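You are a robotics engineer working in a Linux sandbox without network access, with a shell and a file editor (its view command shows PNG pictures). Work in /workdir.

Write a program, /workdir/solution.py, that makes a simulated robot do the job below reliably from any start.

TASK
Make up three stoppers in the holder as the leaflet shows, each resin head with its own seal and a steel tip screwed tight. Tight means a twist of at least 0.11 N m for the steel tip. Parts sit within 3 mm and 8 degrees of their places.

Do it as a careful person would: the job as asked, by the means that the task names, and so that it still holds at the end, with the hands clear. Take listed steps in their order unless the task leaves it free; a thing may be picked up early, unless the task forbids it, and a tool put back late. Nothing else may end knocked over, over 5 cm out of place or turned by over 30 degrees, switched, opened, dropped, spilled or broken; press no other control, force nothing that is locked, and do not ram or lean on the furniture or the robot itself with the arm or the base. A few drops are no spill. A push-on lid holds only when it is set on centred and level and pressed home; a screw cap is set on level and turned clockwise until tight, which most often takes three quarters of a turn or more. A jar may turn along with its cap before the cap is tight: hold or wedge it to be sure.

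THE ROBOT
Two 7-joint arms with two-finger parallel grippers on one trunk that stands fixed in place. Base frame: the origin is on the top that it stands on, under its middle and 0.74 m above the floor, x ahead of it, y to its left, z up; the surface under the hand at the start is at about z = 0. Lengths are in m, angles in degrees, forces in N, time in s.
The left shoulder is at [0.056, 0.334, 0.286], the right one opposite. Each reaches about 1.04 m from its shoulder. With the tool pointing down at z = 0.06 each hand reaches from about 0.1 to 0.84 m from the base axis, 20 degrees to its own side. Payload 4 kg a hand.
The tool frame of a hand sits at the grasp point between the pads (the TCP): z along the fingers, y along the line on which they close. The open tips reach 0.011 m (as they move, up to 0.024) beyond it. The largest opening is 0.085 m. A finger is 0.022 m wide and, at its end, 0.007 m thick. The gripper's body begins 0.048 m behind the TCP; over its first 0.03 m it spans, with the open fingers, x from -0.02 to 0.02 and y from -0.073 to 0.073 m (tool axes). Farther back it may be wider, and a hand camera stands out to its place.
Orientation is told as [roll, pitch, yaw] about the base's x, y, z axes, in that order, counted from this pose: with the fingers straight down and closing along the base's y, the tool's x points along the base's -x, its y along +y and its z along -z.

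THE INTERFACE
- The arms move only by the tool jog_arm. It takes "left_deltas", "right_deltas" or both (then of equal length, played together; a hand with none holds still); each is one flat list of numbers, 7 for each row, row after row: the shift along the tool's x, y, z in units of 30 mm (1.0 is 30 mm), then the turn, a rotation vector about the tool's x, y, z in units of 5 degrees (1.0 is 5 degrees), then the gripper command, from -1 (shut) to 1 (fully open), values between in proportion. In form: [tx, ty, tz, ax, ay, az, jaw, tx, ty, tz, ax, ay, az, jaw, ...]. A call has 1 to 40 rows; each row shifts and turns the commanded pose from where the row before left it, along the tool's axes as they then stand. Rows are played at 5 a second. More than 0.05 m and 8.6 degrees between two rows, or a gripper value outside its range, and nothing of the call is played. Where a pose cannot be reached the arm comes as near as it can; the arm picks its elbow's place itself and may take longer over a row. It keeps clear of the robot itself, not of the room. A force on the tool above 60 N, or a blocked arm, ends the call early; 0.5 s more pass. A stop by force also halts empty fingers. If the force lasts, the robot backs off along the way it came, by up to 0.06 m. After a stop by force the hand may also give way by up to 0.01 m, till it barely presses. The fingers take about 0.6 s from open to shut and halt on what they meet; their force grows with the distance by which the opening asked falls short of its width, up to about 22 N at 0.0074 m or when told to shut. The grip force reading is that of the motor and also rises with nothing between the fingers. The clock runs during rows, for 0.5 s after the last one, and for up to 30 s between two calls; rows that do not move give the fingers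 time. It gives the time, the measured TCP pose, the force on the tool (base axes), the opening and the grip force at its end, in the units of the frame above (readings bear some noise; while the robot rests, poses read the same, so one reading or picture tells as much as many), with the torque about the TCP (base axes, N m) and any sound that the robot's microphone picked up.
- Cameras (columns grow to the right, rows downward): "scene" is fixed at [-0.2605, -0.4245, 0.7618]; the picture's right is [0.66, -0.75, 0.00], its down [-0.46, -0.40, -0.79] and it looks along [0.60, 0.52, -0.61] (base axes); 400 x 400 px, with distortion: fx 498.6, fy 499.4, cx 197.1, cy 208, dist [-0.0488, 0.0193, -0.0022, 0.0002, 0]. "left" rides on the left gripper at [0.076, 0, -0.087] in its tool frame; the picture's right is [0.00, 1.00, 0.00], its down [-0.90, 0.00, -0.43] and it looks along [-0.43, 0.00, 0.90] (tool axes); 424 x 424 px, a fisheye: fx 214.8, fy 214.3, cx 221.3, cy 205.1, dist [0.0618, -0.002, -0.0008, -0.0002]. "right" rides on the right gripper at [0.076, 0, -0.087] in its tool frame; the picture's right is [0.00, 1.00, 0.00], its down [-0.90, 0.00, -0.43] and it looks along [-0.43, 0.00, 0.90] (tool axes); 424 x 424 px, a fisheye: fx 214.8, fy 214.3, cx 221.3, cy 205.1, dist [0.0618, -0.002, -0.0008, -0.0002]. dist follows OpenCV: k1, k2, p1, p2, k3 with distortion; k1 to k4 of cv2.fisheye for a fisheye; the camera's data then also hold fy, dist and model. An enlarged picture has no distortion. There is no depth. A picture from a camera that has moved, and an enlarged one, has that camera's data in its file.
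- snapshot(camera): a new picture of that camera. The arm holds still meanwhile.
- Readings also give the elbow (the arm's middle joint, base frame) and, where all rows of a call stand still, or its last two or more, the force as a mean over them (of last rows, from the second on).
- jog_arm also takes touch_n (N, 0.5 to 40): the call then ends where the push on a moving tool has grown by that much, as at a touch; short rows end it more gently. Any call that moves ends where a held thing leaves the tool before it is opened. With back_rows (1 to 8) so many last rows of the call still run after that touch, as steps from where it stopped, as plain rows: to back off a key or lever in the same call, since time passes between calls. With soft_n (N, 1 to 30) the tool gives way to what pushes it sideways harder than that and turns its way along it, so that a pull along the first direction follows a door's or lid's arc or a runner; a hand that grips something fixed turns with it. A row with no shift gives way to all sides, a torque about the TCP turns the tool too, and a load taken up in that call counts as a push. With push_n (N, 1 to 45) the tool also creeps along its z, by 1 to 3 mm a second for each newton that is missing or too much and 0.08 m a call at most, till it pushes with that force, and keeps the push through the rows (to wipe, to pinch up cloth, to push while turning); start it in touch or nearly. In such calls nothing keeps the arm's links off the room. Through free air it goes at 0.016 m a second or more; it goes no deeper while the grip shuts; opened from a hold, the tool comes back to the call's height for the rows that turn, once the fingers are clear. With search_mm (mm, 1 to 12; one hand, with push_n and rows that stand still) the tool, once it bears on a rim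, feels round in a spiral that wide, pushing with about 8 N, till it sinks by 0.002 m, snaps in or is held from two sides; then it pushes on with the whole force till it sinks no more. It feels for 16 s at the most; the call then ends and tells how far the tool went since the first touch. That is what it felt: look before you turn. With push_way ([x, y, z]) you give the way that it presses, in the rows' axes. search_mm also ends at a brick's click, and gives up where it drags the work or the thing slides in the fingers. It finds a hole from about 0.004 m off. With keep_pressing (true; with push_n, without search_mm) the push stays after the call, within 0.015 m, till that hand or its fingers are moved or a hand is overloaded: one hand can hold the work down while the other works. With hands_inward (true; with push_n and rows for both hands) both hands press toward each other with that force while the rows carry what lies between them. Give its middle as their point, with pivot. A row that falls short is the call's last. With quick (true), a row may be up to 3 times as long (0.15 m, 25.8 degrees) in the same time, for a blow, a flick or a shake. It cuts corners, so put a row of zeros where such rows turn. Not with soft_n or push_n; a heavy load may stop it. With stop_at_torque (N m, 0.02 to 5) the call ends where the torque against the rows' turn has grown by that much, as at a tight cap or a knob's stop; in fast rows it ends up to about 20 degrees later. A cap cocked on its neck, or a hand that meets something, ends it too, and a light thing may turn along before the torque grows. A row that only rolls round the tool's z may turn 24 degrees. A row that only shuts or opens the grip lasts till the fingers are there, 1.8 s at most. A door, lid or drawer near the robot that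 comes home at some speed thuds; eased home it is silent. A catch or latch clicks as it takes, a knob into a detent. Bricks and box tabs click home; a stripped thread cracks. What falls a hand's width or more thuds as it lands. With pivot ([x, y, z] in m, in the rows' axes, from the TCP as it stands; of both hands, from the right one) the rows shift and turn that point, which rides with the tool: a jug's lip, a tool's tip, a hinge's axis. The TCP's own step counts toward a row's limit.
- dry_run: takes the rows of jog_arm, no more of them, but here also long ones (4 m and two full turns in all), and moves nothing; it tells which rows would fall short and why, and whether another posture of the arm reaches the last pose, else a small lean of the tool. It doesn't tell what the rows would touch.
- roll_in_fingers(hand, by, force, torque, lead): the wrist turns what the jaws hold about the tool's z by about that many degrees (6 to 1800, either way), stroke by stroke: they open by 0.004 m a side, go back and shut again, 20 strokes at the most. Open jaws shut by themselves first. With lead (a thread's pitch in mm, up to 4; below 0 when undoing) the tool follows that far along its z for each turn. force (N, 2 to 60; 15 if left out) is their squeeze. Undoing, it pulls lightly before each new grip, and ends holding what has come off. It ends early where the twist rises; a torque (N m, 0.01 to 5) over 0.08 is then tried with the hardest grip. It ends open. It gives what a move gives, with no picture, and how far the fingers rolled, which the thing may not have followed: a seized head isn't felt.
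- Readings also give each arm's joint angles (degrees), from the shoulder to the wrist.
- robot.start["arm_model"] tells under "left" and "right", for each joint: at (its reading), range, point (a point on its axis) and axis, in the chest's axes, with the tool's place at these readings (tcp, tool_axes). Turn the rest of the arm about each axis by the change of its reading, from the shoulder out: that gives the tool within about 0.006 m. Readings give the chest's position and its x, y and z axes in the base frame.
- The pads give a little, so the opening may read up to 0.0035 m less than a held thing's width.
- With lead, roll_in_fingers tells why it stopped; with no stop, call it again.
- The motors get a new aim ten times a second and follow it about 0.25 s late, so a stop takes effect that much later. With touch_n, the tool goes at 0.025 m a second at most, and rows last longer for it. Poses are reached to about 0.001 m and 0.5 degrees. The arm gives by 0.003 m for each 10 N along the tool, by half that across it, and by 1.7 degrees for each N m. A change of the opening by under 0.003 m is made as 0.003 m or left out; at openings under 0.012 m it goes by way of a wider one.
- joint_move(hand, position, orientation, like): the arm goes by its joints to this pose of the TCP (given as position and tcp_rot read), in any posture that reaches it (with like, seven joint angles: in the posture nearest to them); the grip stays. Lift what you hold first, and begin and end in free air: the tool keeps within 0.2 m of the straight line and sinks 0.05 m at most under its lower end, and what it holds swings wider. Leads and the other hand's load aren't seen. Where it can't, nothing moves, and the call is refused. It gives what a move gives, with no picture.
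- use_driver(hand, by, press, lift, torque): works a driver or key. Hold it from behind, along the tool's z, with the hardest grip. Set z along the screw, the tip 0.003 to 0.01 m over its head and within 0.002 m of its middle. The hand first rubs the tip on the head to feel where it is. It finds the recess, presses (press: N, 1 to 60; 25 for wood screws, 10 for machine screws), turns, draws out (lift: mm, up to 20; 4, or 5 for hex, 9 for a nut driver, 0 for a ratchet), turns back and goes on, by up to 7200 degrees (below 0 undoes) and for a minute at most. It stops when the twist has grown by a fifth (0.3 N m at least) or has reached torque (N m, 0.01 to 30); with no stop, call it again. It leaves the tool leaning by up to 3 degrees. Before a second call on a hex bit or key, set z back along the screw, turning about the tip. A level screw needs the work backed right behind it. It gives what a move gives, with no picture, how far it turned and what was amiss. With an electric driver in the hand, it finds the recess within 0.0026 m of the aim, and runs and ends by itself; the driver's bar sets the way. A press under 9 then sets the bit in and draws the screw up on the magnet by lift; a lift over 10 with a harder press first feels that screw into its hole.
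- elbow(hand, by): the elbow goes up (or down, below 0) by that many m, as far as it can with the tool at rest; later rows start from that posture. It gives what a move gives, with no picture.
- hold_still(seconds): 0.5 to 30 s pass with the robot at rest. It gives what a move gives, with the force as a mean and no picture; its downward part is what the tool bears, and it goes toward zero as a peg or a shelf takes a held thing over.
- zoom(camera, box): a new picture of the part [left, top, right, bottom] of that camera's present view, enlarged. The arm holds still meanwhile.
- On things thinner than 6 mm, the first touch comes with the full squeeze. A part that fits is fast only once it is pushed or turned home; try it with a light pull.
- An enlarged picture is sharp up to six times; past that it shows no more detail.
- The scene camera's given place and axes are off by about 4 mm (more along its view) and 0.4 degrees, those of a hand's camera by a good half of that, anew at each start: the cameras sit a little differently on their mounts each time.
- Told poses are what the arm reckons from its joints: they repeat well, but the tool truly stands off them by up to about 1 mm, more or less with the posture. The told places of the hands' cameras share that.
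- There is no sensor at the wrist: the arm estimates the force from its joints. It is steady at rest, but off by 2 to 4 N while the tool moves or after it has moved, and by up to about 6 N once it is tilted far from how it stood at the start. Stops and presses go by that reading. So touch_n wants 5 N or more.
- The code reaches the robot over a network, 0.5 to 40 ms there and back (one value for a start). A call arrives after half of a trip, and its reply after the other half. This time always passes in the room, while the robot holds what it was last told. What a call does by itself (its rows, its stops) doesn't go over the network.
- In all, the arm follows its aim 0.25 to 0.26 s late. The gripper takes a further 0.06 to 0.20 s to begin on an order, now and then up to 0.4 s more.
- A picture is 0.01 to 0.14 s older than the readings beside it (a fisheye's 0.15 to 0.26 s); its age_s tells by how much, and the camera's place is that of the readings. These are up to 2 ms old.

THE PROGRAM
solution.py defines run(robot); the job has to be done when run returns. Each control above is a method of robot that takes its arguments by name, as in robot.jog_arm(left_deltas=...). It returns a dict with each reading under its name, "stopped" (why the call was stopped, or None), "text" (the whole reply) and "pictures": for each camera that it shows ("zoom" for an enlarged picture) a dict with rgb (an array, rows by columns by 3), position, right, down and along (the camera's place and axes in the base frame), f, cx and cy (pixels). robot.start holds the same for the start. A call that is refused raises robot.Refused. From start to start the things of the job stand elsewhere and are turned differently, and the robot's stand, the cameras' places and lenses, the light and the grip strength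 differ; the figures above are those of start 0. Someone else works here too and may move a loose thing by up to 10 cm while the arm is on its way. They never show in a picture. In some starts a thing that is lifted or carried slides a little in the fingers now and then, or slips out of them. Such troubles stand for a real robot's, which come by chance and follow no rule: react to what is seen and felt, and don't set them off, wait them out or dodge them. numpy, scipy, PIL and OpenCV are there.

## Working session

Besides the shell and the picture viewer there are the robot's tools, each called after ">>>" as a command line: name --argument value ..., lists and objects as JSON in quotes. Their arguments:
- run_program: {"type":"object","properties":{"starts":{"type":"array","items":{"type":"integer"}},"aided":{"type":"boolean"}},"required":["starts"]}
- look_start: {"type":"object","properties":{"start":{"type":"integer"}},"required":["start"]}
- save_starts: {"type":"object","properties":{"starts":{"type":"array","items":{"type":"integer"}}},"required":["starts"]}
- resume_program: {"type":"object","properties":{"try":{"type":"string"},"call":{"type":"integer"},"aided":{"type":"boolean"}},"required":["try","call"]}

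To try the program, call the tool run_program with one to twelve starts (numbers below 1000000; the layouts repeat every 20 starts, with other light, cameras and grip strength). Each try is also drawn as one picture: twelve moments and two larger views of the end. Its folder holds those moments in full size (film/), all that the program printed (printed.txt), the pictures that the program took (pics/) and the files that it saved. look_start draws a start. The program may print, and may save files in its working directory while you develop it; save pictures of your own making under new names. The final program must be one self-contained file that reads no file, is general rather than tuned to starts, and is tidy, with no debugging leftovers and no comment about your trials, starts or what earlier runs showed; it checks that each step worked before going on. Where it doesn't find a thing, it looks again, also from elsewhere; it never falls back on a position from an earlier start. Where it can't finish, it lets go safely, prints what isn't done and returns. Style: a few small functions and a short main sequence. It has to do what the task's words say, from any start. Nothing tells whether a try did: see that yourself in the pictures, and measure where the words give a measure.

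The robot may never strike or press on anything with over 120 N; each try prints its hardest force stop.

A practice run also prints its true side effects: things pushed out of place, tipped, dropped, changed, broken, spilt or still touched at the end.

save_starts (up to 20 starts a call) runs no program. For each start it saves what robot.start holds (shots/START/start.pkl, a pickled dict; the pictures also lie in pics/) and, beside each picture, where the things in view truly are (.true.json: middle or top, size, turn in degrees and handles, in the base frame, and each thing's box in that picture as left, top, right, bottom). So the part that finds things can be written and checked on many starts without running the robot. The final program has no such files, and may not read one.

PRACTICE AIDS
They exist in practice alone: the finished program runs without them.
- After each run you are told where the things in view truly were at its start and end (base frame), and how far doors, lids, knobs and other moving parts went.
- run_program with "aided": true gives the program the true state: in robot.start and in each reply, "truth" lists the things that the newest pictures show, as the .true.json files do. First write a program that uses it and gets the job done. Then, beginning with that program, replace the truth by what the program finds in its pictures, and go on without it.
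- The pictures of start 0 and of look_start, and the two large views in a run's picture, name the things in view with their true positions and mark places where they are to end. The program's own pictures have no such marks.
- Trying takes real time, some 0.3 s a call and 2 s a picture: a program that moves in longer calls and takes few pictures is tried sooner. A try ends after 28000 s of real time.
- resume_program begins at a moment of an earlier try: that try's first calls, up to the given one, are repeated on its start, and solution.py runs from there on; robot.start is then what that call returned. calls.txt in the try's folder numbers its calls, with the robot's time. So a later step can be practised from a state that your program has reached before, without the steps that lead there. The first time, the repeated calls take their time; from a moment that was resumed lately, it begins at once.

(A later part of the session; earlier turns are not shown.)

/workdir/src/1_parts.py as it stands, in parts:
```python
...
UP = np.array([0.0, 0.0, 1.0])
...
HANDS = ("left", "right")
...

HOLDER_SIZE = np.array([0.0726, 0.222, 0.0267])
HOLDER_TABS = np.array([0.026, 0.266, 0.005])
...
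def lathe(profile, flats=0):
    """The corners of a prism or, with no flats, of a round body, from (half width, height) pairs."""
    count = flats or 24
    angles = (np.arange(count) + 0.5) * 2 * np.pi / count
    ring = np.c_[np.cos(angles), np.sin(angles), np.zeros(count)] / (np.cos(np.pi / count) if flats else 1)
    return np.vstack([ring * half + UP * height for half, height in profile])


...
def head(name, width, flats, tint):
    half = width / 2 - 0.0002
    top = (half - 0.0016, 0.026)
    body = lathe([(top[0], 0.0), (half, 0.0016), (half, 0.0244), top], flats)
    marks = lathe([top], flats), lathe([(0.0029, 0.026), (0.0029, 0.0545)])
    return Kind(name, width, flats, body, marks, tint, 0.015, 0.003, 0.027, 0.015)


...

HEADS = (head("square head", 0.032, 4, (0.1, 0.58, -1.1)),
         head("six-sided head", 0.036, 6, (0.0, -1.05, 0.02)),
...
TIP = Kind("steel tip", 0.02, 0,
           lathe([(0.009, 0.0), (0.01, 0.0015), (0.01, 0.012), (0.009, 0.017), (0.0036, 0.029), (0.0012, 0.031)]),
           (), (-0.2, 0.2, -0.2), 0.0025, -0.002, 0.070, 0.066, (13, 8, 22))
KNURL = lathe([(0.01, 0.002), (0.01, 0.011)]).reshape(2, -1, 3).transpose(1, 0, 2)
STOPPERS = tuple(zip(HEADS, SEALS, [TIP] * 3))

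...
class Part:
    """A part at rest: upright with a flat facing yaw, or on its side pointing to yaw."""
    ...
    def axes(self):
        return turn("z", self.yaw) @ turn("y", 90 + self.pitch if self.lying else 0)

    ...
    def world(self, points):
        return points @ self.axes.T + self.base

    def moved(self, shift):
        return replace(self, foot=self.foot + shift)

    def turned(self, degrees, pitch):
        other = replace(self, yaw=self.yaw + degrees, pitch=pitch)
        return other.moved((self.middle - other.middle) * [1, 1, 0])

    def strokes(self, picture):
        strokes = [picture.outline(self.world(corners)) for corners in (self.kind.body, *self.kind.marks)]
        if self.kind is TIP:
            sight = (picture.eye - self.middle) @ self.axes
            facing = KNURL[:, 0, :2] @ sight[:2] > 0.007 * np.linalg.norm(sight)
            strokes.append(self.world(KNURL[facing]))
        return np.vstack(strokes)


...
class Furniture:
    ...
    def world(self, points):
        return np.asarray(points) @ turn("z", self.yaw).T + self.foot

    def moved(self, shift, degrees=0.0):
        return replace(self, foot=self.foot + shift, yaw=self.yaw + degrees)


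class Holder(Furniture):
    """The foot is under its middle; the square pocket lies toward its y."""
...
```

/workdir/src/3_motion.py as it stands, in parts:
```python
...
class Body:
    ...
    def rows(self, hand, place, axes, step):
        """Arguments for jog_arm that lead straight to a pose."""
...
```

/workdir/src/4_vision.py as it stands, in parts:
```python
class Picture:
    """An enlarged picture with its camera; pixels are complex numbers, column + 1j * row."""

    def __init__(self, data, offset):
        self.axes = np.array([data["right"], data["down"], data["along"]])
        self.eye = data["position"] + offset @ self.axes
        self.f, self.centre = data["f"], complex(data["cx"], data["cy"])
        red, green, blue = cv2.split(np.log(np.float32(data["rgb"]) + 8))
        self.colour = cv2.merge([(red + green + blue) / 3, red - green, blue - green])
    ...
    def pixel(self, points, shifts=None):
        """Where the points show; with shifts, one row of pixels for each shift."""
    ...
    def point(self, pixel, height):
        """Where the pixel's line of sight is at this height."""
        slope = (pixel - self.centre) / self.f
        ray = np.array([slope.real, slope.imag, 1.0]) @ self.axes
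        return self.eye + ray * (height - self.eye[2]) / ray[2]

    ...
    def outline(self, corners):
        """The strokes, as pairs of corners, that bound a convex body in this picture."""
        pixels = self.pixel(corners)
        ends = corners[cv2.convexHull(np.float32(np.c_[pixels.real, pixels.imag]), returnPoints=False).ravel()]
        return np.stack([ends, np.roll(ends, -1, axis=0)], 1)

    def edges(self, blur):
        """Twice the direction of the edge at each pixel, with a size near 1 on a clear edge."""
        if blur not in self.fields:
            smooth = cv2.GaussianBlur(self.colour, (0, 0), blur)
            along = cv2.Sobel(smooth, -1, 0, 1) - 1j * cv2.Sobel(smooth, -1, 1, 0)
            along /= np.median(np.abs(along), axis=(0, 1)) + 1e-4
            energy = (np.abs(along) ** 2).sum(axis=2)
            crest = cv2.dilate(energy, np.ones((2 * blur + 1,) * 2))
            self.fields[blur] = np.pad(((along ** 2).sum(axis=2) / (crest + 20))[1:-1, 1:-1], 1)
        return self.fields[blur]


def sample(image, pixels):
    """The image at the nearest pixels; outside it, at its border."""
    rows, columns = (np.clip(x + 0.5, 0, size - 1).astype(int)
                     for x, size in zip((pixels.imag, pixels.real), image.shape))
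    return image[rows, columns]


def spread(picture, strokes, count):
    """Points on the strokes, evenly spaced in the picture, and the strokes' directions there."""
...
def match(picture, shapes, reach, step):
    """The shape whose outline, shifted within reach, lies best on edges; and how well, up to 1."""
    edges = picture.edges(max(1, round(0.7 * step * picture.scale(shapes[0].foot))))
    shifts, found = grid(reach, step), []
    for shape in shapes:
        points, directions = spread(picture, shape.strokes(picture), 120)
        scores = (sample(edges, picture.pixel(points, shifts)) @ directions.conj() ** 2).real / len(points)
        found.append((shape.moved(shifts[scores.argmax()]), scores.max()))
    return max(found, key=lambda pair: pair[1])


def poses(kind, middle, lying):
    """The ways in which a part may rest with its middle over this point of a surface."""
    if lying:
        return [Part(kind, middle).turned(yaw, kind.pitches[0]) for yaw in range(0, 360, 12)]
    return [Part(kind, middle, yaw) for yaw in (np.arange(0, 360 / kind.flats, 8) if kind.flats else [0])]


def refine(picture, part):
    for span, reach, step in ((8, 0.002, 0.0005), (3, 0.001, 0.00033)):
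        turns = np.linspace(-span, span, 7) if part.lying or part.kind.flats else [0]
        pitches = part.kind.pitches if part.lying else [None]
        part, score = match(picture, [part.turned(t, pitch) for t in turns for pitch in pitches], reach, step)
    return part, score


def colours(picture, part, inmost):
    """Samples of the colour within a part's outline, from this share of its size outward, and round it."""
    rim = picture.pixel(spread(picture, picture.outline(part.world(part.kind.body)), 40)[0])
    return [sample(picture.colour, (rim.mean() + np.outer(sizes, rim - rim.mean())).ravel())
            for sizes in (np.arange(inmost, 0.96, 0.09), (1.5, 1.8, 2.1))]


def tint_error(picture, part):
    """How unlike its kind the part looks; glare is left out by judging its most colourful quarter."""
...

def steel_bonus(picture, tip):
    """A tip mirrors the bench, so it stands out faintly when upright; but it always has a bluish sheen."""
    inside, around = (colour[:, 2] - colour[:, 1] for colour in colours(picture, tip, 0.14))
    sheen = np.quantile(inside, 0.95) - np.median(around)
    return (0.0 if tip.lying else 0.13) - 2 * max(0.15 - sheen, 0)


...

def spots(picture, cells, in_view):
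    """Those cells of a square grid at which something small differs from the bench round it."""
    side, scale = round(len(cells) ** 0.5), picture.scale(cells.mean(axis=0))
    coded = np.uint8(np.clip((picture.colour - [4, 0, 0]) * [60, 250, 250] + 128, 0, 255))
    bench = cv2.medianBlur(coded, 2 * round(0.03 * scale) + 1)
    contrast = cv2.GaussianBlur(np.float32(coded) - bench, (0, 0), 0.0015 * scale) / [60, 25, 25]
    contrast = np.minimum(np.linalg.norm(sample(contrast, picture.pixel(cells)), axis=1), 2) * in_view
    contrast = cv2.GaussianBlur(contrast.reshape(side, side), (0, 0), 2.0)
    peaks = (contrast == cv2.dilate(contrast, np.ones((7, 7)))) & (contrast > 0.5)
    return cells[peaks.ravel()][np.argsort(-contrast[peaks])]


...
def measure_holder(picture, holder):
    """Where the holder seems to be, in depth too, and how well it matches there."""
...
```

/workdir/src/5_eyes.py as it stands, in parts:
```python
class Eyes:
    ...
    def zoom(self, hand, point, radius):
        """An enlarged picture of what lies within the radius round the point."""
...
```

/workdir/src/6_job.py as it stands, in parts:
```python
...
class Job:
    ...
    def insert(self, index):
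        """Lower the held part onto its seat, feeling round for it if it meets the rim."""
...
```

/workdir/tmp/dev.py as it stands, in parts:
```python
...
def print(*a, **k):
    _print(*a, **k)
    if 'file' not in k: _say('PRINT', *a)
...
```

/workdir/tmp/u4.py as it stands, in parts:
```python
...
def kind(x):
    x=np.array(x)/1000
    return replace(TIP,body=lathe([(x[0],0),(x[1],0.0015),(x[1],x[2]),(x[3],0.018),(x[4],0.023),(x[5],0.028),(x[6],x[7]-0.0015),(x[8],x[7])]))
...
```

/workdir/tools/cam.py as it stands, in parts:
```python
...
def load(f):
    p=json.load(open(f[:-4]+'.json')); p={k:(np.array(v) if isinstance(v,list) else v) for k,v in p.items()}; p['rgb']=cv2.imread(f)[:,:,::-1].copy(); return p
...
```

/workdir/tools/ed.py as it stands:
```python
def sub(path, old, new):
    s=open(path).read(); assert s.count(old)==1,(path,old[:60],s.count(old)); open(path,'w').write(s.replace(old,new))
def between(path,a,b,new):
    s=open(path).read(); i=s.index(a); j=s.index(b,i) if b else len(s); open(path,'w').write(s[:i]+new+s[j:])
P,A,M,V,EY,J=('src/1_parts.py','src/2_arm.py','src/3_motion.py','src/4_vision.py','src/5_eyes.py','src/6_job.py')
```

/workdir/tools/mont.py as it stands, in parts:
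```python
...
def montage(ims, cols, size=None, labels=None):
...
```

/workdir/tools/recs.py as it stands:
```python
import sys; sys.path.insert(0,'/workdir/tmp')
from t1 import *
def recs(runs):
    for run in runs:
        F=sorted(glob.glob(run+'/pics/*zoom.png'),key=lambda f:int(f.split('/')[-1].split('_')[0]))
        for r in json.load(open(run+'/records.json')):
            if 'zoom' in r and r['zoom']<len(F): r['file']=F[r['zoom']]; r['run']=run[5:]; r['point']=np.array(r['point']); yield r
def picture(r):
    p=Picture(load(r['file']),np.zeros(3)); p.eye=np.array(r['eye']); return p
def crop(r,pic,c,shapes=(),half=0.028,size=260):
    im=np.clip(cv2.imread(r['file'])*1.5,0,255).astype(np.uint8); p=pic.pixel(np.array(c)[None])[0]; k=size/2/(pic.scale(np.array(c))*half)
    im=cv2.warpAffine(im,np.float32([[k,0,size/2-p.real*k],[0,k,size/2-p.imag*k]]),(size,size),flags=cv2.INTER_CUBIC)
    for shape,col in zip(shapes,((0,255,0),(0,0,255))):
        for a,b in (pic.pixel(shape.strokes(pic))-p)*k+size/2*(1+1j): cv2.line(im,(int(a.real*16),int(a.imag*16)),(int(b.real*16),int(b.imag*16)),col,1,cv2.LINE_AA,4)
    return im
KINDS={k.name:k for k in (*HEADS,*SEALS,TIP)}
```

>>> run_program --starts '[9]' --aided true

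```text
start 9: the program ran to its end; ended at 96 s after 55 calls; force stops 0; side effects: none; picture: runs/015_start9/film.png
truly, at the start (base frame, m): square resin head middle [0.29, 0.176, 0.028], turned 62.0 degrees; ribbed seal middle [0.351, -0.159, 0.011], turned 70.0 degrees; six-sided resin head middle [0.401, 0.191, 0.028], turned -178.0 degrees; ribbed seal middle [0.168, 0.091, 0.011], turned 132.0 degrees; eight-sided resin head middle [0.147, -0.126, 0.028], turned -87.0 degrees; ribbed seal middle [0.238, -0.341, 0.011], turned 159.0 degrees; steel tip middle [0.409, -0.002, 0.009], turned -32.0 degrees; steel tip middle [0.379, -0.286, 0.009], turned -18.0 degrees; steel tip middle [0.398, -0.223, 0.009], turned 175.0 degrees; leaflet middle [0.564, -0.025, 0.133], turned -90.0 degrees; pouring funnel middle [0.39, 0.41, 0.027], turned 90.0 degrees; funnel block middle [0.39, 0.41, 0.01], turned -90.0 degrees; thumb nut middle [0.285, 0.37, 0.008], turned 90.0 degrees; lid middle [0.615, -0.505, 0.173], turned -115.0 degrees; thumb nut middle [0.215, 0.37, 0.008], turned 90.0 degrees; ball stopper pattern middle [0.295, 0.445, 0.022], turned -90.0 degrees
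truly, at the end (base frame, m): square resin head middle [0.29, 0.176, 0.028], turned 62.0 degrees; ribbed seal middle [0.351, -0.159, 0.011], turned 70.0 degrees; six-sided resin head middle [0.401, 0.191, 0.028], turned -178.0 degrees; ribbed seal middle [0.168, 0.091, 0.011], turned 132.0 degrees; eight-sided resin head middle [0.147, -0.126, 0.028], turned -87.0 degrees; ribbed seal middle [0.238, -0.341, 0.011], turned 159.0 degrees; steel tip middle [0.409, -0.002, 0.009], turned -32.0 degrees; steel tip middle [0.379, -0.286, 0.009], turned -18.0 degrees; steel tip middle [0.398, -0.223, 0.009], turned 175.0 degrees; leaflet middle [0.564, -0.025, 0.133], turned -90.0 degrees; faceted stopper pattern middle [0.215, 0.525, 0.023], turned -90.0 degrees; pointed stopper pattern middle [0.215, 0.445, 0.025], turned -90.0 degrees; thumb nut middle [0.215, 0.37, 0.008], turned 90.0 degrees; drum stopper pattern middle [0.295, 0.525, 0.02], turned -90.0 degrees
top [(50.1, 1.5), (49.9, 1.3)]
top [(49.8, 0.8), (50.0, 1.1)]
bench [(23.8, 0.3), (23.8, 0.9)]
floor [(39.0, 1.6), (38.7, 1.5)]
tab [(30.8, 1.8), (30.9, 1.3)]
```

```bash
cd /workdir && sed -i 's/0.222, 0.0267/0.222, 0.026/' src/1_parts.py && cat > tmp/u7.py <<'E'
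import sys; sys.path.insert(0,'tools')
from recs import *
from collections import defaultdict
out=defaultdict(list)
for r in recs(sys.argv[1:]):
    T=[t for t in r.get('truth') or [] if any(k in t['name'] for k in('seal','resin head'))]
    if T and r['out']:
        pic=picture(r); kind=KINDS[r['out'].split(' [')[0]]; c=np.array(T[0]['centre']); raw=load(r['file']); off=pic.axes@(pic.eye-raw['position'])
        if kind is TIP: continue
        p,s=refine(pic,match(pic,poses(kind,r['point'],False),0.01,0.001)[0]); sight=(p.middle-pic.eye); d=np.linalg.norm(sight); sight/=d
        ds=np.linspace(-0.06,0.06,25)*d; sc=[match(pic,[p.moved(x*sight)],0.001,0.00033)[1] for x in ds]; sc=np.convolve(sc,[.25,.5,.25],'same'); k=int(np.argmax(sc))
        out[('near' if d<0.25 else 'far',kind.name[-4:])].append((-ds[k]/d*100,off[2]*1000,s,sc[k],*((p.middle-c)[:2]*1000)))
for k,v in sorted(out.items()):
    v=np.array(v); print(k,len(v),'bigger by %',v[:,0].mean().round(1),v[:,0].std().round(1),'score',v[:,2].mean().round(2),v[:,3].mean().round(2),'err',np.sqrt((v[:,4:]**2).mean(0)).round(1),'slope vs offset',np.polyfit(v[:,1],v[:,0],1).round(2))
E
python3 tmp/u7.py runs/013* runs/014*
```

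```text
('far', 'head') 16 bigger by % 0.7 0.4 score 0.7 0.73 err [0.9 1.2] slope vs offset [0.04 0.96]
('far', 'seal') 21 bigger by % 1.0 0.4 score 0.71 0.75 err [1.3 1.2] slope vs offset [0.   1.02]
('near', 'head') 15 bigger by % 1.8 0.4 score 0.46 0.59 err [1.2 1.2] slope vs offset [-0.03  1.63]
('near', 'seal') 13 bigger by % 3.0 0.5 score 0.44 0.68 err [1.  1.2] slope vs offset [0.09 3.24]
```

```bash
cd /workdir && cat > tools/ev.py <<'E'
"""vision evaluation on recorded pictures: python3 tools/ev.py [patch.py]"""
import os,sys; os.environ['OMP_NUM_THREADS']='1'; sys.path.insert(0,'/workdir/tools')
from recs import *
import sol
from collections import defaultdict
cv2.setNumThreads(1)
def data(runs):
    for r in recs(runs):
        if r['out']=='confirm' or (r['run'].startswith('013') and r['call']>812): continue
        T=sorted([t for t in r.get('truth') or [] if any(k in t['name'] for k in('seal','resin head','steel tip')) and t['centre'][2]<0.035],key=lambda t:np.linalg.norm((t['centre']-r['point'])[:2]))
        r['T']=T[0] if T and np.linalg.norm((T[0]['centre']-r['point'])[:2])<0.014 else None
        if T and not r['T']: continue
        yield r
def table(pic,point,kinds):
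    found=[]
    for kind in kinds:
        for lying in (False,True):
            part,score=sol.refine(pic,sol.match(pic,sol.poses(kind,point,lying),0.014,0.001)[0])
            found.append((part,sol.likeness(pic,part,score)))
    return found
def evaluate(runs,shift,fast=True):
    G=defaultdict(list); bad=[]
    for r in data(runs):
        pic=sol.Picture(load(r['file']),np.zeros(3)); pic.eye=np.array(r['eye'])+(shift if r['run']<'016' else 0)*pic.axes[2]; t=r['T']; K={k.name:k for k in (*sol.HEADS,*sol.SEALS,sol.TIP)}
        kinds=[K[k] for k in r['kinds']]
        if fast and len(kinds)>1: kinds=[k for k in kinds if 'head' not in k.name or (t and k.name[:3]==t['name'][:3])]
        d='near' if np.linalg.norm(pic.eye-r['point'])<0.25 else 'far '
        found=table(pic,r['point'],kinds)
        if t is None: p,s=max(found,key=lambda x:x[1]); G['none'].append((s,0,0,r['run'][:3]+r['run'][9:]+':'+str(r['call'])+p.kind.name[:3])); continue
        ok=lambda p:p.kind.name[-3:]==t['name'][-3:] and p.lying==(t['tilt']>20)
        p,s=max([f for f in found if ok(f[0])],key=lambda x:x[1]); w=max(f[1] for f in found if not ok(f[0]))
        G[d+' '+t['name'][-4:]+('L' if p.lying else 'U')].append((s,s-w,np.linalg.norm((p.middle-t['centre'])[:2])*1000,r['run'][:3]+r['run'][9:]+':'+str(r['call'])))
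    for k,v in sorted(G.items()):
        a=np.array([x[:3] for x in v])
        if k=='none': print('  none',len(v),[(round(float(x[0]),2),x[3]) for x in sorted(v)[::-1][:5]])
        else: print(f"  {k} n{len(v)} score min {a[:,0].min():.2f} med {np.median(a[:,0]):.2f} | lead min {a[:,1].min():.2f} med {np.median(a[:,1]):.2f} | err rms {np.sqrt((a[:,2]**2).mean()):.1f} max {a[:,2].max():.1f} | {v[a[:,0].argmin()][3]} {v[a[:,1].argmin()][3]} {v[a[:,2].argmax()][3]}")
if __name__=='__main__':
    runs=sorted(r for r in glob.glob('runs/*') if os.path.exists(r+'/records.json') and r[5:8]>=os.environ.get('FROM','000'))
    if sys.argv[1:]: exec(sys.argv[1],sol.__dict__)
    evaluate(runs,0.004)
E
python3 - <<'E'
import sys; sys.path.insert(0,'tools')
from ed import *
between(V,'def steel_bonus','def spots','''def likeness(picture, part, score):
    """The score of a part's outline, weighed with its colour."""
    score -= max(tint_error(picture, part) - 0.2, 0)
    if part.kind is TIP:
        # Steel mirrors the bench, so an upright tip stands out faintly; but it has a bluish sheen.
        inside, around = (colour[:, 2] - colour[:, 1] for colour in colours(picture, part, 0.14))
        score += 0.13 * (not part.lying) - 2 * max(0.15 - np.quantile(inside, 0.95) + np.median(around), 0)
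    return score


def identify(picture, point, kinds, reach=0.014):
    """The part that rests near this point of a surface, if it is of one of these kinds."""
    found = [refine(picture, match(picture, poses(kind, point, lying), reach, 0.001)[0])
             for kind in kinds for lying in (False, True)]
    scores = [likeness(picture, *pair) for pair in found]
    return found[np.argmax(scores)][0] if max(scores) > 0.38 else None


''')
sub(V,"(crest + 20)","(crest + NOISE)")
sub(V,"round(0.7 * step * picture.scale","round(max(0.7 * step, BLUR) * picture.scale")
sub(V,"class Picture:","NOISE, BLUR = 20, 0.0\n\n\nclass Picture:")
E
time (python3 tools/ev.py > tmp/e1.txt & python3 tools/ev.py "BLUR=0.00045" > tmp/e2.txt; wait); python3 tools/ev.py "NOISE=8" > tmp/e3.txt & python3 tools/ev.py "NOISE=8;BLUR=0.00035" > tmp/e4.txt; wait; for i in 1 2 3 4; do echo v$i; cut -c1-130 tmp/e$i.txt; done
```

```text
v1
  far   tipL n32 score min 0.42 med 0.59 | lead min 0.03 med 0.17 | err rms 1.7 max 3.5 | 0148:61 0148:61 01418:93
  far   tipU n6 score min 0.45 med 0.61 | lead min 0.28 med 0.33 | err rms 1.7 max 2.0 | 0139:467 0139:467 0139:796
  far  headU n16 score min 0.48 med 0.67 | lead min 0.23 med 0.44 | err rms 1.8 max 3.0 | 0148:57 01418:81 0148:69
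  far  sealU n21 score min 0.65 med 0.74 | lead min 0.19 med 0.36 | err rms 1.9 max 2.8 | 01418:183 0139:74 01418:64
  near  tipL n37 score min 0.34 med 0.51 | lead min -0.06 med 0.12 | err rms 3.4 max 17.7 | 01418:320 01418:291 0139:422
  near  tipU n12 score min 0.45 med 0.49 | lead min 0.14 med 0.20 | err rms 1.0 max 2.0 | 0142:311 0142:311 01418:272
  near headU n16 score min 0.49 med 0.60 | lead min 0.25 med 0.38 | err rms 1.8 max 2.5 | 0148:75 0148:75 0148:75
  near sealU n19 score min 0.54 med 0.60 | lead min 0.21 med 0.27 | err rms 1.6 max 2.3 | 0142:168 0142:168 0139:192
  none 116 [(0.45, '01417:76red'), (0.45, '0148:70red'), (0.41, '0139:355whi'), (0.38, '0139:727ste'), (0.37, '0139:329red')]
v2
  far   tipL n32 score min 0.50 med 0.61 | lead min 0.03 med 0.14 | err rms 2.0 max 4.0 | 01417:59 0148:61 0139:92
  far   tipU n6 score min 0.62 med 0.70 | lead min 0.32 med 0.42 | err rms 1.6 max 2.0 | 0139:467 0139:381 0139:796
  far  headU n16 score min 0.48 med 0.66 | lead min 0.16 med 0.42 | err rms 1.8 max 3.0 | 0148:57 01418:81 0148:69
  far  sealU n21 score min 0.66 med 0.75 | lead min 0.19 med 0.31 | err rms 1.9 max 2.9 | 0142:52 0139:74 01418:63
  near  tipL n37 score min 0.41 med 0.54 | lead min -0.06 med 0.10 | err rms 3.5 max 18.6 | 0142:385 01418:320 0139:422
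  near  tipU n12 score min 0.52 med 0.55 | lead min 0.16 med 0.19 | err rms 1.0 max 1.8 | 0139:800 0139:386 0142:311
  near headU n16 score min 0.57 med 0.63 | lead min 0.27 med 0.38 | err rms 1.8 max 2.5 | 01417:91 01417:91 01417:91
  near sealU n19 score min 0.65 med 0.70 | lead min 0.25 med 0.30 | err rms 1.7 max 2.3 | 0148:155 0148:155 0139:192
  none 116 [(0.49, '01417:76red'), (0.49, '0148:70red'), (0.44, '0139:355whi'), (0.42, '0142:71red'), (0.39, '0139:329red')]
v3
  far   tipL n32 score min 0.48 med 0.62 | lead min 0.05 med 0.19 | err rms 1.8 max 3.5 | 0148:61 0148:61 01418:93
  far   tipU n6 score min 0.48 med 0.62 | lead min 0.27 med 0.31 | err rms 1.7 max 2.0 | 0139:467 0139:467 0139:796
  far  headU n16 score min 0.48 med 0.68 | lead min 0.23 med 0.43 | err rms 1.8 max 3.0 | 0148:57 01418:81 0148:69
  far  sealU n21 score min 0.67 med 0.76 | lead min 0.18 med 0.35 | err rms 1.9 max 2.8 | 01418:183 01417:54 01418:64
  near  tipL n37 score min 0.38 med 0.56 | lead min -0.04 med 0.12 | err rms 3.4 max 17.7 | 0139:422 0139:422 0139:422
  near  tipU n12 score min 0.49 med 0.53 | lead min 0.12 med 0.20 | err rms 1.0 max 2.0 | 0142:311 0139:386 01418:272
  near headU n16 score min 0.50 med 0.61 | lead min 0.24 med 0.37 | err rms 1.8 max 2.5 | 0148:75 0148:75 0148:75
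  near sealU n19 score min 0.55 med 0.61 | lead min 0.21 med 0.27 | err rms 1.6 max 2.3 | 0142:168 0142:168 0139:192
  none 116 [(0.47, '01417:76red'), (0.46, '0148:70red'), (0.41, '0139:355whi'), (0.39, '0139:727ste'), (0.38, '0139:329red')]
v4
  far   tipL n32 score min 0.48 med 0.62 | lead min 0.05 med 0.19 | err rms 1.8 max 3.5 | 0148:61 0148:61 01418:93
  far   tipU n6 score min 0.48 med 0.62 | lead min 0.27 med 0.31 | err rms 1.7 max 2.0 | 0139:467 0139:467 0139:796
  far  headU n16 score min 0.48 med 0.68 | lead min 0.23 med 0.43 | err rms 1.8 max 3.0 | 0148:57 01418:81 0148:69
  far  sealU n21 score min 0.67 med 0.76 | lead min 0.18 med 0.35 | err rms 1.9 max 2.8 | 01418:183 01417:54 01418:64
  near  tipL n37 score min 0.41 med 0.56 | lead min -0.05 med 0.08 | err rms 3.5 max 18.6 | 01418:324 01418:320 0139:422
  near  tipU n12 score min 0.52 med 0.56 | lead min 0.07 med 0.18 | err rms 1.1 max 2.0 | 0139:810 0139:386 01418:272
  near headU n16 score min 0.50 med 0.63 | lead min 0.23 med 0.36 | err rms 1.9 max 2.6 | 0148:75 0148:75 01417:91
  near sealU n19 score min 0.66 med 0.71 | lead min 0.21 med 0.30 | err rms 1.7 max 2.3 | 0148:155 01417:146 0139:192
  none 116 [(0.47, '01417:76red'), (0.46, '0148:70red'), (0.41, '0139:355whi'), (0.39, '0139:727ste'), (0.38, '0139:329red')]
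real	1m6.987s
user	2m9.480s
sys	0m2.618s
```

```bash
cd /workdir && cat > tmp/u8.py <<'E'
import sys; sys.path.insert(0,'tools')
from ev import *
want=sys.argv[1].split(); ims=[];labs=[]
for r in data(sorted(r for r in glob.glob('runs/*') if os.path.exists(r+'/records.json'))):
    tag=r['run'][:3]+r['run'][9:]+':'+str(r['call'])
    if tag in want:
        pic=picture(r); pic.eye=pic.eye+(0.004 if r['run']<'016' else 0)*pic.axes[2]
        f=sorted(table(pic,r['point'],[KINDS[k] for k in r['kinds']]),key=lambda x:-x[1])
        ims.append(crop(r,pic,f[0][0].middle,[f[0][0]],0.035,300)); labs.append(tag+' '+' '.join(f"{p.kind.name[:3]}{'L' if p.lying else 'U'}{s:.2f}" for p,s in f[:2]))
cv2.imwrite('tmp/a.png',montage(ims,5,None,labs))
E
python3 tmp/u8.py "01417:76 0148:70 0139:355 0142:71 0139:727 0139:422 01418:320 0148:61 01418:291 0148:57"
```

```text
(no output)
```

View /workdir/tmp/a.png

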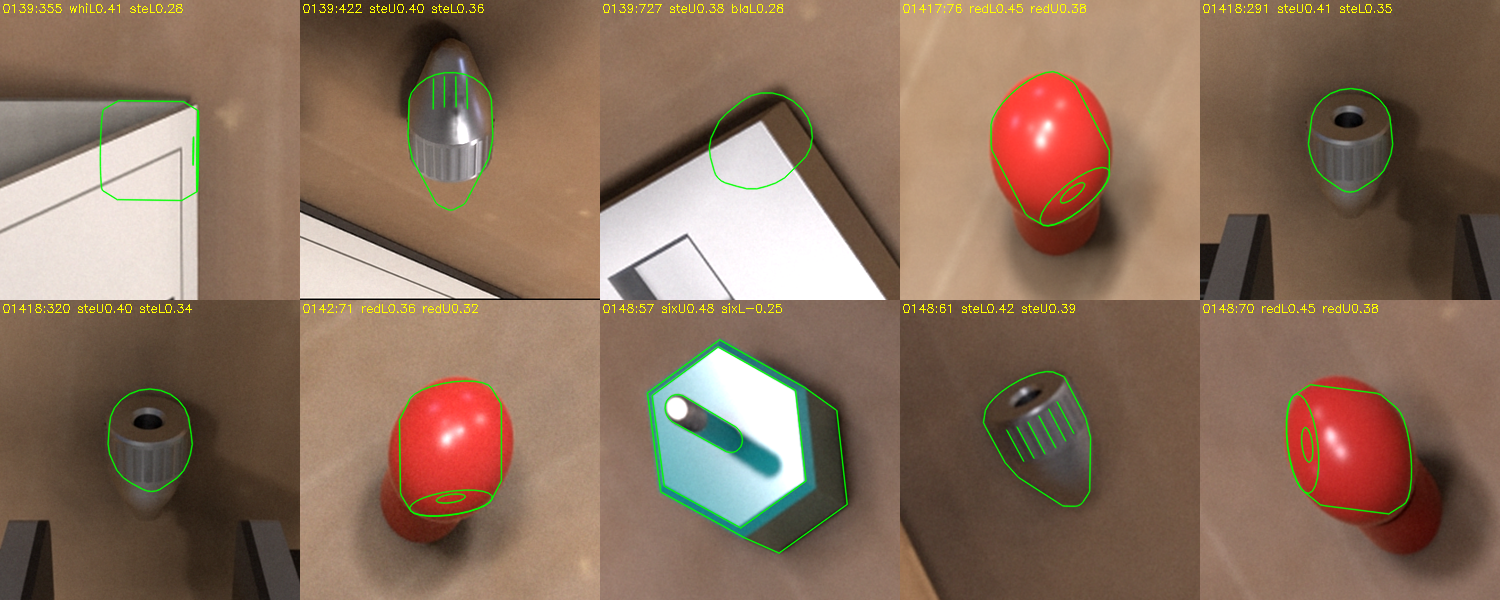

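```bash
cd /workdir && cat runs/014_start2/pics/$(ls runs/014_start2/pics | grep zoom.json | head -1) | tr -d ' \n' | cut -c1-400; echo; python3 - <<'E'
import sys; sys.path.insert(0,'tools')
from ed import *
between(P,'KNURL = ','STOPPERS =','')
sub(P,'''HEADS = (head(''','''def tip_strokes():
    """The knurl, its edge and the bore; each shows where its vector times the line of sight is over 1."""
    low, high, bore, rim = lathe([(0.01, 0.002), (0.01, 0.0115), (0.0032, 0.0), (0.0088, 0.0)]).reshape(4, -1, 3)
    outward, down = low * [100, 100, 0], np.tile(-UP, (len(low), 1))
    strokes = [np.stack([low, high], 1)] + [np.stack([ring, np.roll(ring, 1, 0)], 1) for ring in (high, bore, rim)]
    return np.vstack(strokes), np.vstack([outward / KN, outward / RG, down / 0.3, down / RM])


KN, RG, RM = 0.7, 0.3, 0.3
TIP_STROKES, TIP_FACING = tip_strokes()
HEADS = (head(''')
sub(P,'''            facing = KNURL[:, 0, :2] @ sight[:2] > 0.007 * np.linalg.norm(sight)
            strokes.append(self.world(KNURL[facing]))
''','''            strokes.append(self.world(TIP_STROKES[TIP_FACING @ sight > np.linalg.norm(sight)]))
''')
between(V,'def poses(','def refine','''def poses(kind, middle):
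    """Groups of ways in which a part may rest with its middle over this point of a surface."""
    upright = [Part(kind, middle, yaw) for yaw in (np.arange(0, 360 / kind.flats, 8) if kind.flats else [0])]
    lying = [upright[0].turned(yaw, kind.pitches[0]) for yaw in range(0, 360, 12)]
    return [upright, *(np.array_split(lying, 5) if kind is TIP else [lying])]


''')
sub(V,'''    found = [refine(picture, match(picture, poses(kind, point, lying), reach, 0.001)[0])
             for kind in kinds for lying in (False, True)]
''','''    found = [refine(picture, match(picture, group, reach, 0.001)[0]) for kind in kinds for group in poses(kind, point)]
''')
sub(V,"NOISE, BLUR = 20, 0.0","NOISE, BLUR = 12, 0.00035")
T='tools/ev.py'
sub(T,'''        for lying in (False,True):
            part,score=sol.refine(pic,sol.match(pic,sol.poses(kind,point,lying),0.014,0.001)[0])''','''        for group in sol.poses(kind,point):
            part,score=sol.refine(pic,sol.match(pic,group,0.014,0.001)[0])''')
sub(T,"def evaluate(","""import re
def recal(run,cache={}):
    if run not in cache:
        L=open(f'runs/{run}/log.txt').read().split('\\n'); hands=[]; h=None
        for l in L:
            m=re.match(r'\\[\\d+\\] joint_move (left|right)',l)
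            if m: h=m[1]
            if 'MEASURE_HOLDER' in l: hands.append(h)
            if 'CALIBRATE' in l: nums=[float(x) for x in re.findall(r'-?\\d+\\.\\d+',l)]; break
        F=sorted(glob.glob(f'runs/{run}/pics/*zoom.png'),key=lambda f:int(f.split('/')[-1].split('_')[0])); rows,feet=[0.1*np.eye(8)[2:]],[np.zeros(6)]
        for h,f in zip(hands,F[1:]):
            pic=sol.Picture(load(f),np.zeros(3)); hol,s=sol.measure_holder(pic,sol.Holder(np.r_[nums[:2],0]/1000,0.0))
            rows.append(np.c_[np.eye(3,2),np.kron(np.eye(2)[HANDS.index(h)],-pic.axes.T)]); feet.append(hol.foot)
        x=np.linalg.lstsq(np.vstack(rows),np.concatenate(feet),rcond=None)[0]; old=np.array(nums[4:10]).reshape(2,3)/1000
        if run.startswith('013'): old=np.array([[-1.2,2.1,-0.6],[-1.6,0.7,-6.1]])/1000
        cache[run]=old,x[2:].reshape(2,3)
        if os.environ.get('CAL'): print(run,(x*1000).round(1),round(s,2))
    return cache[run]
def corrected(r):
    pic=sol.Picture(load(r['file']),np.zeros(3)); old,new=recal(r['run']); off=pic.axes@(np.array(r['eye'])-pic.eye)
    pic.eye=pic.eye+new[np.argmin(np.linalg.norm(old-off,axis=1))]@pic.axes; return pic
def evaluate(""")
sub(T,"pic=sol.Picture(load(r['file']),np.zeros(3)); pic.eye=np.array(r['eye'])+(shift if r['run']<'016' else 0)*pic.axes[2]; t=","pic=corrected(r); t=")
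sub('tmp/u8.py',"pic=picture(r); pic.eye=pic.eye+(0.004 if r['run']<'016' else 0)*pic.axes[2]","pic=corrected(r)")
E
cat > tmp/u9.py <<'E'
import sys; sys.path.insert(0,'tools')
from ev import *
# best holder dims with the pitch fixed
D=[]
for run in ('013_start9','014_start2','014_start8','014_start17','014_start18'):
    F=sorted(glob.glob(f'runs/{run}/pics/*zoom.png'),key=lambda f:int(f.split('/')[-1].split('_')[0])); y={'9':(.27,-.025),'2':(.22,-.225),'8':(.22,-.075),'17':(.27,-.275),'18':(.27,-.175)}[run[9:]]
    D+=[(sol.Picture(load(f),np.zeros(3)),y) for f in F[1:6:2]]
for w,l,p in ((72.6,222,72),(72,220,72),(71.6,219,72),(71.6,219,71),(72,220,71.3),(72,218,72),(72,224,72)):
    sol.HOLDER_SIZE=np.array([w,l,26])/1000; sol.POCKET_PITCH=p/1000
    R=[sol.measure_holder(pic,sol.Holder(np.r_[y,0],0.0)) for pic,y in D]; print(w,l,p,np.mean([s for _,s in R]).round(3),np.mean([h.foot[2] for h,_ in R]).round(4))
E
python3 tmp/u9.py
```

```text
{"position":[0.2158,-0.1004,0.538],"right":[0.0047,1.0,0.0064],"down":[0.8877,-0.007,0.4605],"along":[0.4605,0.0035,-0.8877],"f":185.6,"cx":214.6,"cy":313.0,"age_s":0.172}

72.6 222 72 0.821 -0.0043
72 220 72 0.804 -0.0022
71.6 219 72 0.788 -0.001
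71.6 219 71 0.803 -0.0006
72 220 71.3 0.812 -0.002
72 218 72 0.752 -0.0011
72 224 72 0.74 -0.0048
```

```bash
cd /workdir && sed -i 's/\[0.0726, 0.222, 0.026\]/[0.0716, 0.219, 0.026]/' src/1_parts.py && (CAL=1 python3 tools/ev.py > tmp/e1.txt & python3 tools/ev.py "RG=9;TIP_STROKES,TIP_FACING=tip_strokes()" > tmp/e2.txt; wait; python3 tools/ev.py "RG=9;RM=9;TIP_STROKES,TIP_FACING=tip_strokes()" > tmp/e3.txt & python3 tools/ev.py "KN=0.55;TIP_STROKES,TIP_FACING=tip_strokes()" > tmp/e4.txt; wait); cut -c1-150 tmp/e1.txt;  for i in 2 3 4; do echo v$i; grep -e tip -e none tmp/e$i.txt | cut -c1-130 ; done
```

```text
013_start9 [270.1 -25.   -1.    1.2   3.3  -1.6  -0.5  -2. ] 0.77
014_start17 [ 2.693e+02 -2.742e+02  1.000e-01  1.400e+00 -1.800e+00  7.000e-01
 -2.100e+00 -4.400e+00] 0.81
014_start18 [ 270.  -174.5   -1.4    2.2   -5.7    0.8    0.8    0.4] 0.74
014_start2 [ 2.204e+02 -2.249e+02  1.000e+00  7.000e-01  5.000e+00  3.000e+00
  2.000e-01 -1.900e+00] 0.79
014_start8 [220.2 -75.7   1.8   2.2   1.   -0.9   0.   -4.6] 0.77
  far   tipL n32 score min 0.39 med 0.53 | lead min -0.01 med 0.11 | err rms 1.6 max 3.9 | 0148:61 0148:61 0148:61
  far   tipU n6 score min 0.48 med 0.59 | lead min 0.24 med 0.30 | err rms 1.3 max 2.0 | 0139:467 0139:467 0139:806
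  far  headU n16 score min 0.42 med 0.66 | lead min 0.25 med 0.41 | err rms 1.4 max 2.0 | 0148:57 01418:81 0148:69
  far  sealU n21 score min 0.65 med 0.74 | lead min 0.18 med 0.30 | err rms 1.4 max 2.1 | 0148:150 0148:60 01418:64
  near  tipL n37 score min 0.32 med 0.45 | lead min -0.09 med 0.05 | err rms 1.5 max 2.4 | 01418:296 01418:334 01418:310
  near  tipU n12 score min 0.42 med 0.53 | lead min 0.12 med 0.26 | err rms 1.2 max 1.6 | 0139:800 0139:790 0139:781
  near headU n16 score min 0.52 med 0.63 | lead min 0.23 med 0.36 | err rms 1.2 max 2.0 | 0148:75 0148:75 01417:124
  near sealU n19 score min 0.68 med 0.73 | lead min 0.19 med 0.33 | err rms 1.1 max 1.6 | 01418:171 01417:146 01418:154
  none 116 [(0.47, '01417:76red'), (0.45, '0148:70red'), (0.45, '0139:355whi'), (0.4, '0142:71red'), (0.37, '0139:329red')]
v2
  far   tipL n32 score min 0.43 med 0.60 | lead min -0.01 med 0.17 | err rms 1.6 max 2.9 | 0148:61 01417:59 01418:93
  far   tipU n6 score min 0.48 med 0.59 | lead min 0.26 med 0.30 | err rms 1.3 max 2.0 | 0139:467 0139:381 0139:806
  near  tipL n37 score min 0.35 med 0.52 | lead min -0.14 med 0.05 | err rms 1.6 max 3.0 | 01418:296 01418:320 01418:364
  near  tipU n12 score min 0.50 med 0.54 | lead min 0.14 med 0.22 | err rms 1.5 max 1.9 | 0139:790 01418:272 0139:810
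  none 116 [(0.47, '01417:76red'), (0.45, '0148:70red'), (0.45, '0139:355whi'), (0.4, '0142:71red'), (0.37, '0139:329red')]
v3
  far   tipL n32 score min 0.45 med 0.60 | lead min 0.01 med 0.17 | err rms 1.6 max 2.9 | 0148:61 01417:59 01418:93
  far   tipU n6 score min 0.48 med 0.59 | lead min 0.27 med 0.30 | err rms 1.3 max 2.0 | 0139:467 0139:467 0139:806
  near  tipL n37 score min 0.37 med 0.52 | lead min -0.08 med 0.08 | err rms 1.4 max 2.2 | 01418:324 01418:320 01418:310
  near  tipU n12 score min 0.50 med 0.54 | lead min 0.10 med 0.18 | err rms 1.5 max 1.9 | 0139:790 01418:272 0139:810
  none 116 [(0.47, '01417:76red'), (0.45, '0148:70red'), (0.45, '0139:355whi'), (0.4, '0142:71red'), (0.37, '0139:329red')]
v4
  far   tipL n32 score min 0.39 med 0.51 | lead min -0.01 med 0.08 | err rms 1.7 max 3.5 | 0148:61 0148:61 0139:92
  far   tipU n6 score min 0.48 med 0.59 | lead min 0.24 med 0.31 | err rms 1.3 max 2.0 | 0139:467 0139:467 0139:806
  near  tipL n37 score min 0.32 med 0.43 | lead min -0.14 med 0.04 | err rms 1.6 max 3.8 | 01418:296 01418:291 01418:334
  near  tipU n12 score min 0.42 med 0.53 | lead min 0.15 med 0.28 | err rms 1.2 max 1.6 | 0139:800 0139:800 0139:781
  none 116 [(0.47, '01417:76red'), (0.45, '0148:70red'), (0.45, '0139:355whi'), (0.4, '0142:71red'), (0.37, '0139:329red')]
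```

```bash
cd /workdir && cat > tmp/u10.py <<'E'
import sys; sys.path.insert(0,'tools')
from ev import *
exec("RG=9;RM=9;TIP_STROKES,TIP_FACING=tip_strokes()",sol.__dict__)
G=defaultdict(list)
for r in data(sorted(r for r in glob.glob('runs/*') if os.path.exists(r+'/records.json'))):
    t=r['T']
    if 'steel tip' not in r['kinds']: continue
    pic=corrected(r); p,s=sol.refine(pic,sol.match(pic,sol.poses(sol.TIP,r['point'])[0],0.014,0.001)[0])
    rim = pic.pixel(sol.spread(pic, pic.outline(p.world(p.kind.body)), 40)[0]); nose=pic.pixel(p.world(np.array([[0,0,0.027]])))[0]
    b=lambda x:x[:,2]-x[:,1]
    f=lambda c,sizes:b(sol.sample(pic.colour,(c+np.outer(sizes,rim-c)).ravel()))
    around=np.median(f(rim.mean(),(1.5,1.8,2.1))); n=f(nose,(0.1,0.2,0.3,0.4)); body=f(nose,(0.7,0.8,0.9))
    G['none' if not t else t['name'][-4:]+('L' if t['tilt']>20 else 'U')+(' near' if np.linalg.norm(pic.eye-r['point'])<.25 else ' far')].append((s,np.mean(n)-around,np.mean(body)-around,np.mean(n)-np.mean(body)))
for k,v in sorted(G.items()): print(k,len(v),np.quantile(v,[0,.1,.5,.9,1],axis=0).T.round(2).tolist())
E
python3 tmp/u10.py
```

```text
 tipL far 32 [[0.2, 0.25, 0.31, 0.34, 0.38], [0.29, 0.3, 0.35, 0.4, 0.43], [0.09, 0.11, 0.19, 0.25, 0.27], [0.09, 0.12, 0.16, 0.23, 0.28]]
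 tipL near 37 [[0.19, 0.21, 0.29, 0.4, 0.44], [0.08, 0.2, 0.38, 0.43, 0.46], [0.03, 0.07, 0.19, 0.25, 0.28], [-0.06, 0.01, 0.21, 0.22, 0.32]]
 tipU far 6 [[0.35, 0.39, 0.46, 0.57, 0.64], [0.22, 0.23, 0.26, 0.3, 0.3], [-0.12, -0.12, -0.1, -0.03, 0.02], [0.28, 0.29, 0.37, 0.38, 0.39]]
 tipU near 12 [[0.37, 0.37, 0.41, 0.47, 0.52], [0.21, 0.22, 0.27, 0.3, 0.3], [-0.09, -0.03, 0.03, 0.07, 0.07], [0.16, 0.18, 0.24, 0.3, 0.31]]
headU far 16 [[0.21, 0.26, 0.3, 0.37, 0.38], [-1.63, -0.88, 0.4, 0.91, 1.23], [-1.38, -0.85, 0.44, 0.9, 1.29], [-0.35, -0.12, -0.01, 0.2, 0.3]]
none 116 [[0.07, 0.11, 0.19, 0.32, 0.48], [-1.58, -0.82, -0.08, 0.17, 1.56], [-1.44, -0.77, -0.1, 0.1, 1.53], [-0.55, -0.15, 0.01, 0.09, 0.39]]
sealU far 21 [[0.34, 0.37, 0.48, 0.59, 0.62], [-0.91, -0.78, 0.28, 0.37, 0.47], [-0.66, -0.6, 0.33, 0.39, 0.46], [-0.32, -0.12, -0.05, 0.0, 0.16]]
```

```bash
cd /workdir && python3 - <<'E'
import sys; sys.path.insert(0,'tools')
from ed import *
between(P,'def tip_strokes','HEADS = (head(','''def tip_strokes():
    """The knurl and the bore; each stroke shows where its vector times the line of sight is over 1."""
    low, high, bore = lathe([(0.01, 0.002), (0.01, 0.0115), (0.0032, 0.0)]).reshape(3, -1, 3)
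    strokes = np.vstack([np.stack([low, high], 1), np.stack([bore, np.roll(bore, 1, 0)], 1)])
    return strokes, np.vstack([low * [140, 140, 0], np.tile(-3 * UP, (len(bore), 1))])


TIP_STROKES, TIP_FACING = tip_strokes()
''')
between(V,'def colours','def identify','''def colours(picture, part, centre, *sizes):
    """For each list of sizes, samples of the colour on the part's outline, scaled about a point."""
    rim = picture.pixel(spread(picture, picture.outline(part.world(part.kind.body)), 40)[0])
    centre = picture.pixel(centre)
    return [sample(picture.colour, (centre + np.outer(scales, rim - centre)).ravel()) for scales in sizes]


def tint_error(picture, part):
    """How unlike its kind the part looks; glare is left out by judging its most colourful quarter."""
    inside, around = colours(picture, part, part.middle, np.linspace(0.5, 0.95, 6), (1.5, 1.8, 2.1))
    strength = np.linalg.norm(inside[:, 1:], axis=1)
    tint = np.r_[np.median(inside[:, 0]) - np.median(around[:, 0]),
                 np.median(inside[strength >= np.quantile(strength, 0.75), 1:], axis=0)]
    return np.linalg.norm((tint - part.kind.tint) * [0.3, 1, 1])


def sheen(picture, tip):
    """Steel mirrors the bench but for a bluish sheen: all over a lying tip, at the nose of an upright one."""
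    centre = tip.middle if tip.lying else tip.world(0.027 * UP)
    inner, outer, around = (np.mean(colour[:, 2] - colour[:, 1]) for colour in
                            colours(picture, tip, centre, (0.1, 0.2, 0.3, 0.4), (0.7, 0.8, 0.9), (1.5, 1.8, 2.1)))
    if tip.lying:
        return np.clip(inner - around - 0.08, -0.3, 0.03)
    return np.clip(inner - around - 0.1 - 2 * max(outer - around, 0), -0.3, 0.08)


def overflow(picture, part):
    """The share of the outline beyond which the part's colour goes on."""
    inside, beyond, around = colours(picture, part, part.middle, (0.6, 0.8), (1.25,), (1.8, 2.1))
    own, other = (np.linalg.norm((beyond - np.median(colour, axis=0)) * [0.3, 1, 1], axis=1)
                  for colour in (inside, around))
    return np.mean(own < 0.6 * other)


def likeness(picture, part, score):
    """The score of a part's outline, weighed with its colours."""
    score -= max(tint_error(picture, part) - 0.2, 0)
    return score + (sheen(picture, part) if part.kind is TIP else -0.6 * overflow(picture, part))


''')
E
python3 tools/ev.py > tmp/e1.txt & python3 tools/ev.py "NOISE=6;BLUR=0.0003" > tmp/e2.txt; wait; cut -c1-170 tmp/e1.txt tmp/e2.txt
```

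```text
  far   tipL n32 score min 0.48 med 0.63 | lead min 0.26 med 0.39 | err rms 1.7 max 3.4 | 0148:61 01418:65 0139:92
  far   tipU n6 score min 0.43 med 0.54 | lead min 0.20 med 0.27 | err rms 1.3 max 2.0 | 0139:467 0139:381 0139:806
  far  headU n16 score min 0.52 med 0.66 | lead min 0.25 med 0.43 | err rms 1.4 max 2.0 | 0148:57 0148:57 0148:69
  far  sealU n21 score min 0.65 med 0.74 | lead min 0.18 med 0.39 | err rms 1.4 max 2.1 | 0148:150 01417:54 01418:64
  near  tipL n37 score min 0.41 med 0.55 | lead min 0.10 med 0.33 | err rms 1.4 max 2.2 | 01418:339 01418:231 01418:310
  near  tipU n12 score min 0.43 med 0.47 | lead min 0.05 med 0.11 | err rms 1.5 max 1.9 | 0139:800 0139:810 0139:810
  near headU n16 score min 0.51 med 0.63 | lead min 0.31 med 0.36 | err rms 1.2 max 2.0 | 0148:75 0148:75 01417:124
  near sealU n19 score min 0.68 med 0.73 | lead min 0.19 med 0.33 | err rms 1.1 max 1.6 | 01418:171 01417:146 01418:154
  none 116 [(0.4, '01417:76red'), (0.39, '01417:78ste'), (0.39, '0142:71red'), (0.37, '0148:70red'), (0.37, '0139:329red')]
  far   tipL n32 score min 0.51 med 0.66 | lead min 0.25 med 0.37 | err rms 1.6 max 3.4 | 01417:59 01418:65 0139:92
  far   tipU n6 score min 0.44 med 0.54 | lead min 0.20 med 0.26 | err rms 1.8 max 3.1 | 0139:467 0139:381 0139:467
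  far  headU n16 score min 0.52 med 0.66 | lead min 0.24 med 0.43 | err rms 1.4 max 2.0 | 0148:57 0148:57 0148:69
  far  sealU n21 score min 0.67 med 0.75 | lead min 0.18 med 0.39 | err rms 1.4 max 2.1 | 0148:150 01417:54 01418:64
  near  tipL n37 score min 0.40 med 0.57 | lead min 0.13 med 0.36 | err rms 1.5 max 2.2 | 0142:385 0142:405 01418:306
  near  tipU n12 score min 0.37 med 0.48 | lead min 0.11 med 0.15 | err rms 1.5 max 1.9 | 0142:311 0139:800 0139:810
  near headU n16 score min 0.52 med 0.61 | lead min 0.27 med 0.38 | err rms 1.2 max 2.0 | 0148:75 0142:88 01417:124
  near sealU n19 score min 0.58 med 0.63 | lead min 0.23 med 0.30 | err rms 1.1 max 1.6 | 0139:175 0148:130 01418:154
  none 116 [(0.41, '01417:76red'), (0.4, '01417:78ste'), (0.39, '0142:71red'), (0.38, '0139:329red'), (0.37, '0139:672ste')]
```

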